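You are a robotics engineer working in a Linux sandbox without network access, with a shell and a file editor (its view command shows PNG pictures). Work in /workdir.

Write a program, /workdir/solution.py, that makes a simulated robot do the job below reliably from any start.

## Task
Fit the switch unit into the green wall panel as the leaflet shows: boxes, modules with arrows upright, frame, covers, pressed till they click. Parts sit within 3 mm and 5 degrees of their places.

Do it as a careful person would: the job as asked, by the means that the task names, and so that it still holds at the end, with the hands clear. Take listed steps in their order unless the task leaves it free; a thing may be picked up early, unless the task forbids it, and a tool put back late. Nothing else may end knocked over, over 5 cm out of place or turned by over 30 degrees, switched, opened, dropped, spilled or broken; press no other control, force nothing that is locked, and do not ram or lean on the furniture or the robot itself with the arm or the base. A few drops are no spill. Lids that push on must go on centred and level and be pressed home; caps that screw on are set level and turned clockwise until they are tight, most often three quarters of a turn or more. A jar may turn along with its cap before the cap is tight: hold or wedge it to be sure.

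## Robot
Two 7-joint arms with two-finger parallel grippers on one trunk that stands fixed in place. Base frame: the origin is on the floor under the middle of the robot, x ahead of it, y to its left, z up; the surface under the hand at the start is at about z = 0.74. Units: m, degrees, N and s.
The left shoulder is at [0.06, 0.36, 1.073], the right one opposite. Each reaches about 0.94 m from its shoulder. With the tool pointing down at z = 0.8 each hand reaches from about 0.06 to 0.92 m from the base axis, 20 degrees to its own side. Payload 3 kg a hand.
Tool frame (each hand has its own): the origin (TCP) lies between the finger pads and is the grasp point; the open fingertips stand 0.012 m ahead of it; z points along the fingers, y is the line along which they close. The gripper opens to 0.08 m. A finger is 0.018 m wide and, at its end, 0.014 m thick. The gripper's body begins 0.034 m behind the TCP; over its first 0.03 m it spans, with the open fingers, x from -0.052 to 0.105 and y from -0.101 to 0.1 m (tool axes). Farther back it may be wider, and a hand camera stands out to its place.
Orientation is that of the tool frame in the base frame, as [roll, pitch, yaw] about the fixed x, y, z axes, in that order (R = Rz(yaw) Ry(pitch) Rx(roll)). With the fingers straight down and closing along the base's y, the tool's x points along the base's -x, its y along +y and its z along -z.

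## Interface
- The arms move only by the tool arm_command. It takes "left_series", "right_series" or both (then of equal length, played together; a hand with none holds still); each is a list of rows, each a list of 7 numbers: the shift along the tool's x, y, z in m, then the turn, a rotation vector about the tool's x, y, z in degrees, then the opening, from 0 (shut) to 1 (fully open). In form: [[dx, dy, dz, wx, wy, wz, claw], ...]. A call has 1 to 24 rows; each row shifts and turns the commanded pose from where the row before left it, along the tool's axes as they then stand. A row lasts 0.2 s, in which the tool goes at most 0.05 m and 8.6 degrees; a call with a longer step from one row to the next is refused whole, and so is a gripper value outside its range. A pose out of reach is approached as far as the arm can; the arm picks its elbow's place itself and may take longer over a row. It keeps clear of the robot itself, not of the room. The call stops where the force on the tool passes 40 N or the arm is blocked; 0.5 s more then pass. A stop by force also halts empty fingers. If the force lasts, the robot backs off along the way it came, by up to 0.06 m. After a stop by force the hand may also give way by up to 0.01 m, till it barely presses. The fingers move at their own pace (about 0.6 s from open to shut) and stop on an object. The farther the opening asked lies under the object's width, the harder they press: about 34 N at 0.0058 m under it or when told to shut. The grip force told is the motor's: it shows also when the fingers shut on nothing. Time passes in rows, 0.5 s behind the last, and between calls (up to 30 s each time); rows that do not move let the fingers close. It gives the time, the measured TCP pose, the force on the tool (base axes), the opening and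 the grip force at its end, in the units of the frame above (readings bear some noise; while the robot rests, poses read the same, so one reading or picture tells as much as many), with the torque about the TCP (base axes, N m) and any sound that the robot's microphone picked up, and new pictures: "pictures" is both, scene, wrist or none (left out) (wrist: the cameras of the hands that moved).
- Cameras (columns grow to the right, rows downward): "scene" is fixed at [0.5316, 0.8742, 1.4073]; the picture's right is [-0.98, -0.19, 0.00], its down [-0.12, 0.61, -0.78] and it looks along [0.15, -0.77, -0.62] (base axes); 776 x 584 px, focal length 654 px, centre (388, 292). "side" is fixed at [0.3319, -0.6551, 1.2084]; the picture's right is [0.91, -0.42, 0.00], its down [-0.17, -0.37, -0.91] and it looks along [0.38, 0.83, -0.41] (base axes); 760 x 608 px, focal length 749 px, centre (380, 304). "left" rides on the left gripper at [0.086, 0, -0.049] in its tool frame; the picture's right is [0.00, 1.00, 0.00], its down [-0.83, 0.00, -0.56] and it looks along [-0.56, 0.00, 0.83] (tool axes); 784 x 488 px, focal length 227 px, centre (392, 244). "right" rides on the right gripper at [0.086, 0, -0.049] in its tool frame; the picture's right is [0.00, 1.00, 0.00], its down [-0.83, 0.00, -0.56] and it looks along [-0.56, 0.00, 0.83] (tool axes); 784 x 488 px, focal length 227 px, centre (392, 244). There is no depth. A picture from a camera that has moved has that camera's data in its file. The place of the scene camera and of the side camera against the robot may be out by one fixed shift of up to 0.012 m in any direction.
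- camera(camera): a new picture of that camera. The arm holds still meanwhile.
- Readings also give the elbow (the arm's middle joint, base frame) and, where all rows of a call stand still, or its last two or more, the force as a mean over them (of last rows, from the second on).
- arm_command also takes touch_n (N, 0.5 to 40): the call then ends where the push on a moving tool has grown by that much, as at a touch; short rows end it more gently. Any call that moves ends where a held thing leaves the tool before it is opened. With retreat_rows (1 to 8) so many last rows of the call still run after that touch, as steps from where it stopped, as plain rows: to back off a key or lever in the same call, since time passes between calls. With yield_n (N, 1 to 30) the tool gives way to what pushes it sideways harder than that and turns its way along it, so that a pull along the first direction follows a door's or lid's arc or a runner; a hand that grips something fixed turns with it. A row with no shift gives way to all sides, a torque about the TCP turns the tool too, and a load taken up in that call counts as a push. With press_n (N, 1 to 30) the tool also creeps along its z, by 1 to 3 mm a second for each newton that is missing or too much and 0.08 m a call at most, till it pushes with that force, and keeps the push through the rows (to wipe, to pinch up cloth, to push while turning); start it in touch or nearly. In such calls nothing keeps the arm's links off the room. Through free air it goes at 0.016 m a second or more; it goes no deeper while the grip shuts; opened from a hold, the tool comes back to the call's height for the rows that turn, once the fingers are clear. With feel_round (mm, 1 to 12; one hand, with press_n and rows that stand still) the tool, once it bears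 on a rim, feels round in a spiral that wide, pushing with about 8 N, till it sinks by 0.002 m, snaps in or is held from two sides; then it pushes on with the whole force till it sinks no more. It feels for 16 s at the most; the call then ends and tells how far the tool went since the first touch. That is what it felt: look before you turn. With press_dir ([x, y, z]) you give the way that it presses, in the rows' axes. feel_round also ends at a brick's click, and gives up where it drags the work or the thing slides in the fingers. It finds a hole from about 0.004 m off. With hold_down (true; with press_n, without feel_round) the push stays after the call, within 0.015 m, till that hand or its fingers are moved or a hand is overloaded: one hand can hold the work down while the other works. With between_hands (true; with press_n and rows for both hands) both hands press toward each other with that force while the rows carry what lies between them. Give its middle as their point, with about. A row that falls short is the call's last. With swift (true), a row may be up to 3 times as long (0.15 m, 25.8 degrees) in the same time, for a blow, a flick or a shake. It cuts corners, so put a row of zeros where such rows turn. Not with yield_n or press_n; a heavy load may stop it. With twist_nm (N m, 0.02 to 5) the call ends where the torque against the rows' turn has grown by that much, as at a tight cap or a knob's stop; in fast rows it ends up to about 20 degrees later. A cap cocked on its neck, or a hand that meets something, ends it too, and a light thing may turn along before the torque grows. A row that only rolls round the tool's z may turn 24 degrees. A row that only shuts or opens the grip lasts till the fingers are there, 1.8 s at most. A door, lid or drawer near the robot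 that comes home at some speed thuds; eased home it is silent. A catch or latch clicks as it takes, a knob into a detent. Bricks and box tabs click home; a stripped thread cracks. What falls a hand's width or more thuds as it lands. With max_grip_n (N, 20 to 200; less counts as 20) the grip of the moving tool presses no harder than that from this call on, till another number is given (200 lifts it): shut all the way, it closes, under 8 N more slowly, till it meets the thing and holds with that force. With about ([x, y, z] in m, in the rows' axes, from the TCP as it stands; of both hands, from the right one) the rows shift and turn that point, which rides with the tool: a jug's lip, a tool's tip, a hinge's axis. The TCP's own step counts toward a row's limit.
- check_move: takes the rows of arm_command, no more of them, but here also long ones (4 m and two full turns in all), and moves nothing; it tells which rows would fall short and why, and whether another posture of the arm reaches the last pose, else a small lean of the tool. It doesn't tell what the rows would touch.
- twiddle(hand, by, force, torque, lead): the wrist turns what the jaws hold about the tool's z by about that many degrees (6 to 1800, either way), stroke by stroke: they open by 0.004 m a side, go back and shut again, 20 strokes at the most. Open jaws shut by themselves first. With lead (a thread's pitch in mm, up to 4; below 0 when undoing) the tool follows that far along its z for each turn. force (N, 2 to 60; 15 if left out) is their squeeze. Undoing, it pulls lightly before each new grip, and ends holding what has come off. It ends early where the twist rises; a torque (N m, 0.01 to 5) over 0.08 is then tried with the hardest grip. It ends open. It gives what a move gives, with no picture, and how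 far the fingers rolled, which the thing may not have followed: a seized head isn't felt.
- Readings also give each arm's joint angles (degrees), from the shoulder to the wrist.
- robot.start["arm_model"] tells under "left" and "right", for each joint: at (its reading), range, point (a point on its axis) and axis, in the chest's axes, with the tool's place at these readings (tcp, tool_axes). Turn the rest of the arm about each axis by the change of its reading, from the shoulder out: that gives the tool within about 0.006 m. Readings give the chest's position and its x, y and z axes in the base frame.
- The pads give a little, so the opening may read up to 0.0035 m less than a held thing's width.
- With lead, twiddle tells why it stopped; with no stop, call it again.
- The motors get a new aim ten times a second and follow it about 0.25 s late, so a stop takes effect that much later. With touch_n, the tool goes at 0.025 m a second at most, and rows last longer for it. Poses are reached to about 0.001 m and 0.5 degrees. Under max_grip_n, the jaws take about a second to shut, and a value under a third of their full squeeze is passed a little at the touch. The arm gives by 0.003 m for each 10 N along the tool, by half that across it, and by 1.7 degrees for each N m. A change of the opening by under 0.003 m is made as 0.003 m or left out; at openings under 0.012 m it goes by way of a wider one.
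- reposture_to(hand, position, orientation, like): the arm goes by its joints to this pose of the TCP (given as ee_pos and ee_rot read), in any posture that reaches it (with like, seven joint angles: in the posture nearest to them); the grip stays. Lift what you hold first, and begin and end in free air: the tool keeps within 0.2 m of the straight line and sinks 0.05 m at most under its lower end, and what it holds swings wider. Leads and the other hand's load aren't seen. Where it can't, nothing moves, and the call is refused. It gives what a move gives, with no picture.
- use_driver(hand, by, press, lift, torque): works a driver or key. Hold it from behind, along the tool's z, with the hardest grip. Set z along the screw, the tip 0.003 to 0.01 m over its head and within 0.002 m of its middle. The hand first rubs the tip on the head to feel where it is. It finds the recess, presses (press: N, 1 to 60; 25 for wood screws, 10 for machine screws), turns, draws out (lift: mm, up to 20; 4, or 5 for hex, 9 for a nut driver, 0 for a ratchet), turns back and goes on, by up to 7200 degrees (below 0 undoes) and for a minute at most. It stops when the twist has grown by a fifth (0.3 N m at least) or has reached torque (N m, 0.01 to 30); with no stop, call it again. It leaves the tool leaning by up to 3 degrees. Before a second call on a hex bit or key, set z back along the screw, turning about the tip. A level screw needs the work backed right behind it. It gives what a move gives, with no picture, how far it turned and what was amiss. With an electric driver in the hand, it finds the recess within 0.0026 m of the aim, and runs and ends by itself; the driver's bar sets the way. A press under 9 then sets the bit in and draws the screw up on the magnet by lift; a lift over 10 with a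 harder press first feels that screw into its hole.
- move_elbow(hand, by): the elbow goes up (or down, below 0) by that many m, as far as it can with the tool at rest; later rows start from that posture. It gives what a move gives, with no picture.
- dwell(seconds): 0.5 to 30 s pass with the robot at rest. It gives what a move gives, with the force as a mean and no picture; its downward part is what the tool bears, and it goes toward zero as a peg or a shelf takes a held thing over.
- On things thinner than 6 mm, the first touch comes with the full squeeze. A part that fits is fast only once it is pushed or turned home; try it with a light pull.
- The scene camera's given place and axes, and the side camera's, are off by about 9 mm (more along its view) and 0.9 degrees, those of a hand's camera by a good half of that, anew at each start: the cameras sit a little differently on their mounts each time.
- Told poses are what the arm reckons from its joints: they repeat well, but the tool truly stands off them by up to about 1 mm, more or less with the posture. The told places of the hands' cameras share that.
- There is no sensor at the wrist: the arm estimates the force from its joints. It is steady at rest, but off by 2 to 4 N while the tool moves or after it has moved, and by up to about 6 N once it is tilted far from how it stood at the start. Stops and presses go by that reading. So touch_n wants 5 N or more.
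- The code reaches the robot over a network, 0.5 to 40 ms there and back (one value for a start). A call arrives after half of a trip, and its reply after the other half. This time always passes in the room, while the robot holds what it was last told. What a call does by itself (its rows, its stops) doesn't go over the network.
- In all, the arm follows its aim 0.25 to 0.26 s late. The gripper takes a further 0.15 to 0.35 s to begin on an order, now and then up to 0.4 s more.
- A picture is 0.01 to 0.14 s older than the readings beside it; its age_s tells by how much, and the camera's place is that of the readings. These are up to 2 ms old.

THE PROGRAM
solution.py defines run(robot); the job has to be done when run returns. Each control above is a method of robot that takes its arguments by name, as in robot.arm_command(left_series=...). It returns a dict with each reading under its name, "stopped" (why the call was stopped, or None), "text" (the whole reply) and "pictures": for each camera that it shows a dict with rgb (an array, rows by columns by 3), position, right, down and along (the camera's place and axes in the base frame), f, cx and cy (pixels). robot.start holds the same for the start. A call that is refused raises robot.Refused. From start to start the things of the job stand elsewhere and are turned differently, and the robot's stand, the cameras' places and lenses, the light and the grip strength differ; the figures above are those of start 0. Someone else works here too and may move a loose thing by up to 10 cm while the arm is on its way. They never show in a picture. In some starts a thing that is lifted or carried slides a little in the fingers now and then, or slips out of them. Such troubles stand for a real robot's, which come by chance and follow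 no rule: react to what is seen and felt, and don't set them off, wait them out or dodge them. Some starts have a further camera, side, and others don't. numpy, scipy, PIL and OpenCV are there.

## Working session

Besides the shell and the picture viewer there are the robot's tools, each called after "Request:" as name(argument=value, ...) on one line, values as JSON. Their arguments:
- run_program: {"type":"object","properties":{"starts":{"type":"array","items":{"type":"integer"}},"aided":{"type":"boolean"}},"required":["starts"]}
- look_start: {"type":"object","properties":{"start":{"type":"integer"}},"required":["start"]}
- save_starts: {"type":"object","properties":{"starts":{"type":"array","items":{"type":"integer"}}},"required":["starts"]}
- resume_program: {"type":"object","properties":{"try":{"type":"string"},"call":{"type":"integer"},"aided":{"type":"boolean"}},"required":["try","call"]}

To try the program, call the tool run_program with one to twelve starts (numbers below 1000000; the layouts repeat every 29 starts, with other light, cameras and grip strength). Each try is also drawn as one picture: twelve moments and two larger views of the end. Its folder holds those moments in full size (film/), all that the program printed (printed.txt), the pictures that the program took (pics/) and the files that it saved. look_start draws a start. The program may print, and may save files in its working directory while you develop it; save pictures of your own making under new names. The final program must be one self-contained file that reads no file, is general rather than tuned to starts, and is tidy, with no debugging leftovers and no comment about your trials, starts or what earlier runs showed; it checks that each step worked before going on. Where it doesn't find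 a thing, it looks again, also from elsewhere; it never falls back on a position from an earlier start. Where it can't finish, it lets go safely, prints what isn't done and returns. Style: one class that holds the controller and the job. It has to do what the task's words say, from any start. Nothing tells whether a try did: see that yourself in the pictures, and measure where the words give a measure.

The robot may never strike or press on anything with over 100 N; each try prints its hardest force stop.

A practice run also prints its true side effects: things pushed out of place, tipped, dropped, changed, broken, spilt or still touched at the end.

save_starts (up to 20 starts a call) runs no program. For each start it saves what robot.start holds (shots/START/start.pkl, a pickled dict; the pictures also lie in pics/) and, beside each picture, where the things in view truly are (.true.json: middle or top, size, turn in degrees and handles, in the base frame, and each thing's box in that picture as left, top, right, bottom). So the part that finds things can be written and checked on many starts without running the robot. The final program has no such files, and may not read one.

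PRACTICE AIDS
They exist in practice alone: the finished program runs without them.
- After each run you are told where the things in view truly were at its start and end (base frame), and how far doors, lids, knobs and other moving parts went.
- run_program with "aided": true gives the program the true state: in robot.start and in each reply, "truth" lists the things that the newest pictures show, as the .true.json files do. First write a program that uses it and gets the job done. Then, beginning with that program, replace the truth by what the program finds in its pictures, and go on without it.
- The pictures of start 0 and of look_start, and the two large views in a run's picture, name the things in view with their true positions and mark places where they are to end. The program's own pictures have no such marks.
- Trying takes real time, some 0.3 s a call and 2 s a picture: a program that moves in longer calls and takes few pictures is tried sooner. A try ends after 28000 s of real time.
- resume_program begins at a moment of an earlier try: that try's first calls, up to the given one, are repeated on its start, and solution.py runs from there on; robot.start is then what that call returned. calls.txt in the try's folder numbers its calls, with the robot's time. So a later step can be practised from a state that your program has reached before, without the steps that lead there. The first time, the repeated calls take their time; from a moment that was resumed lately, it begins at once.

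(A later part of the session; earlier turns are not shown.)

View /workdir/runs/075_start4119/film.png

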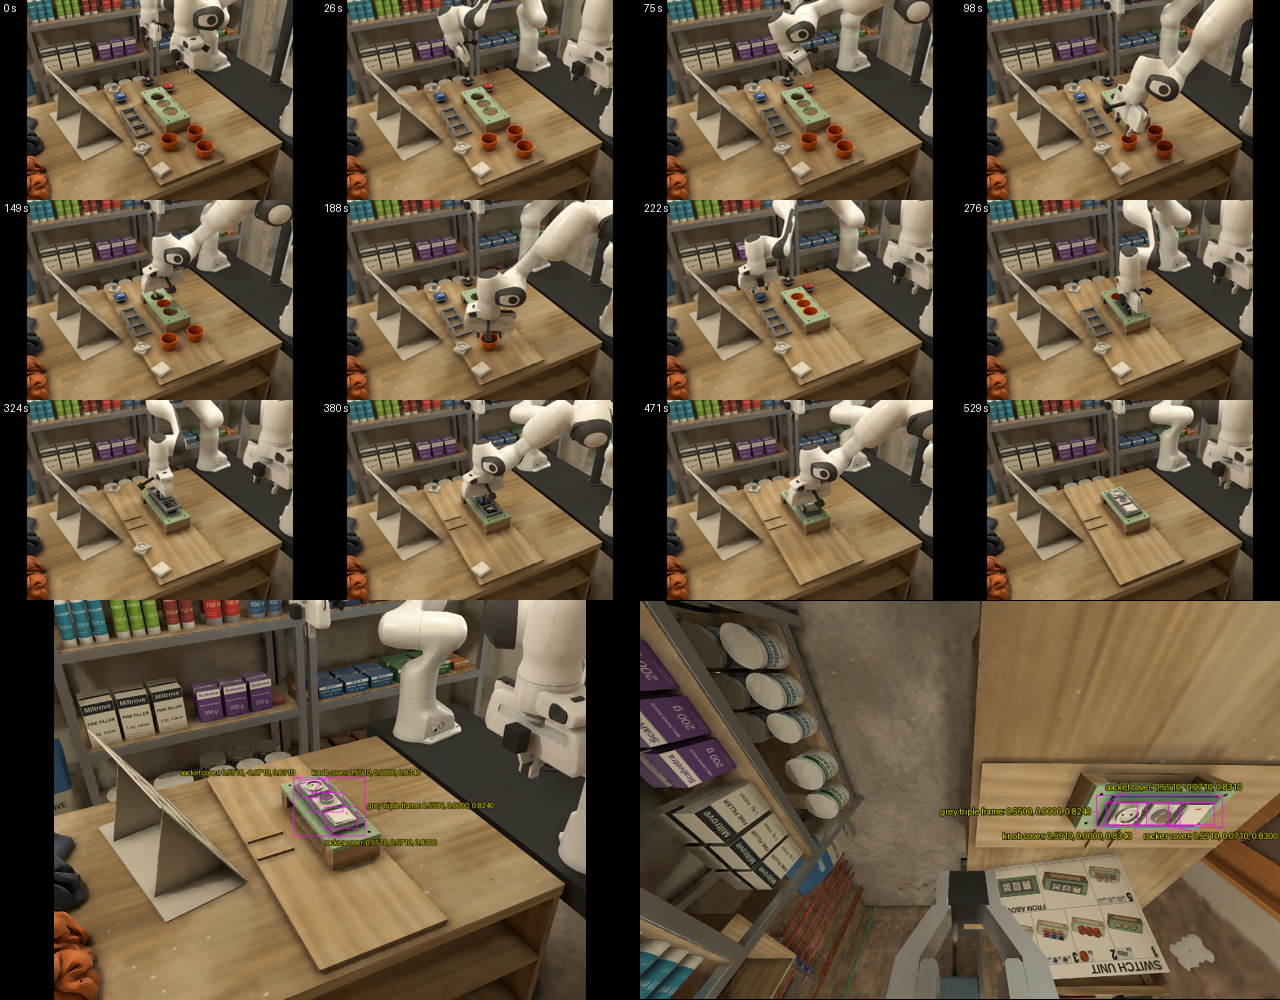

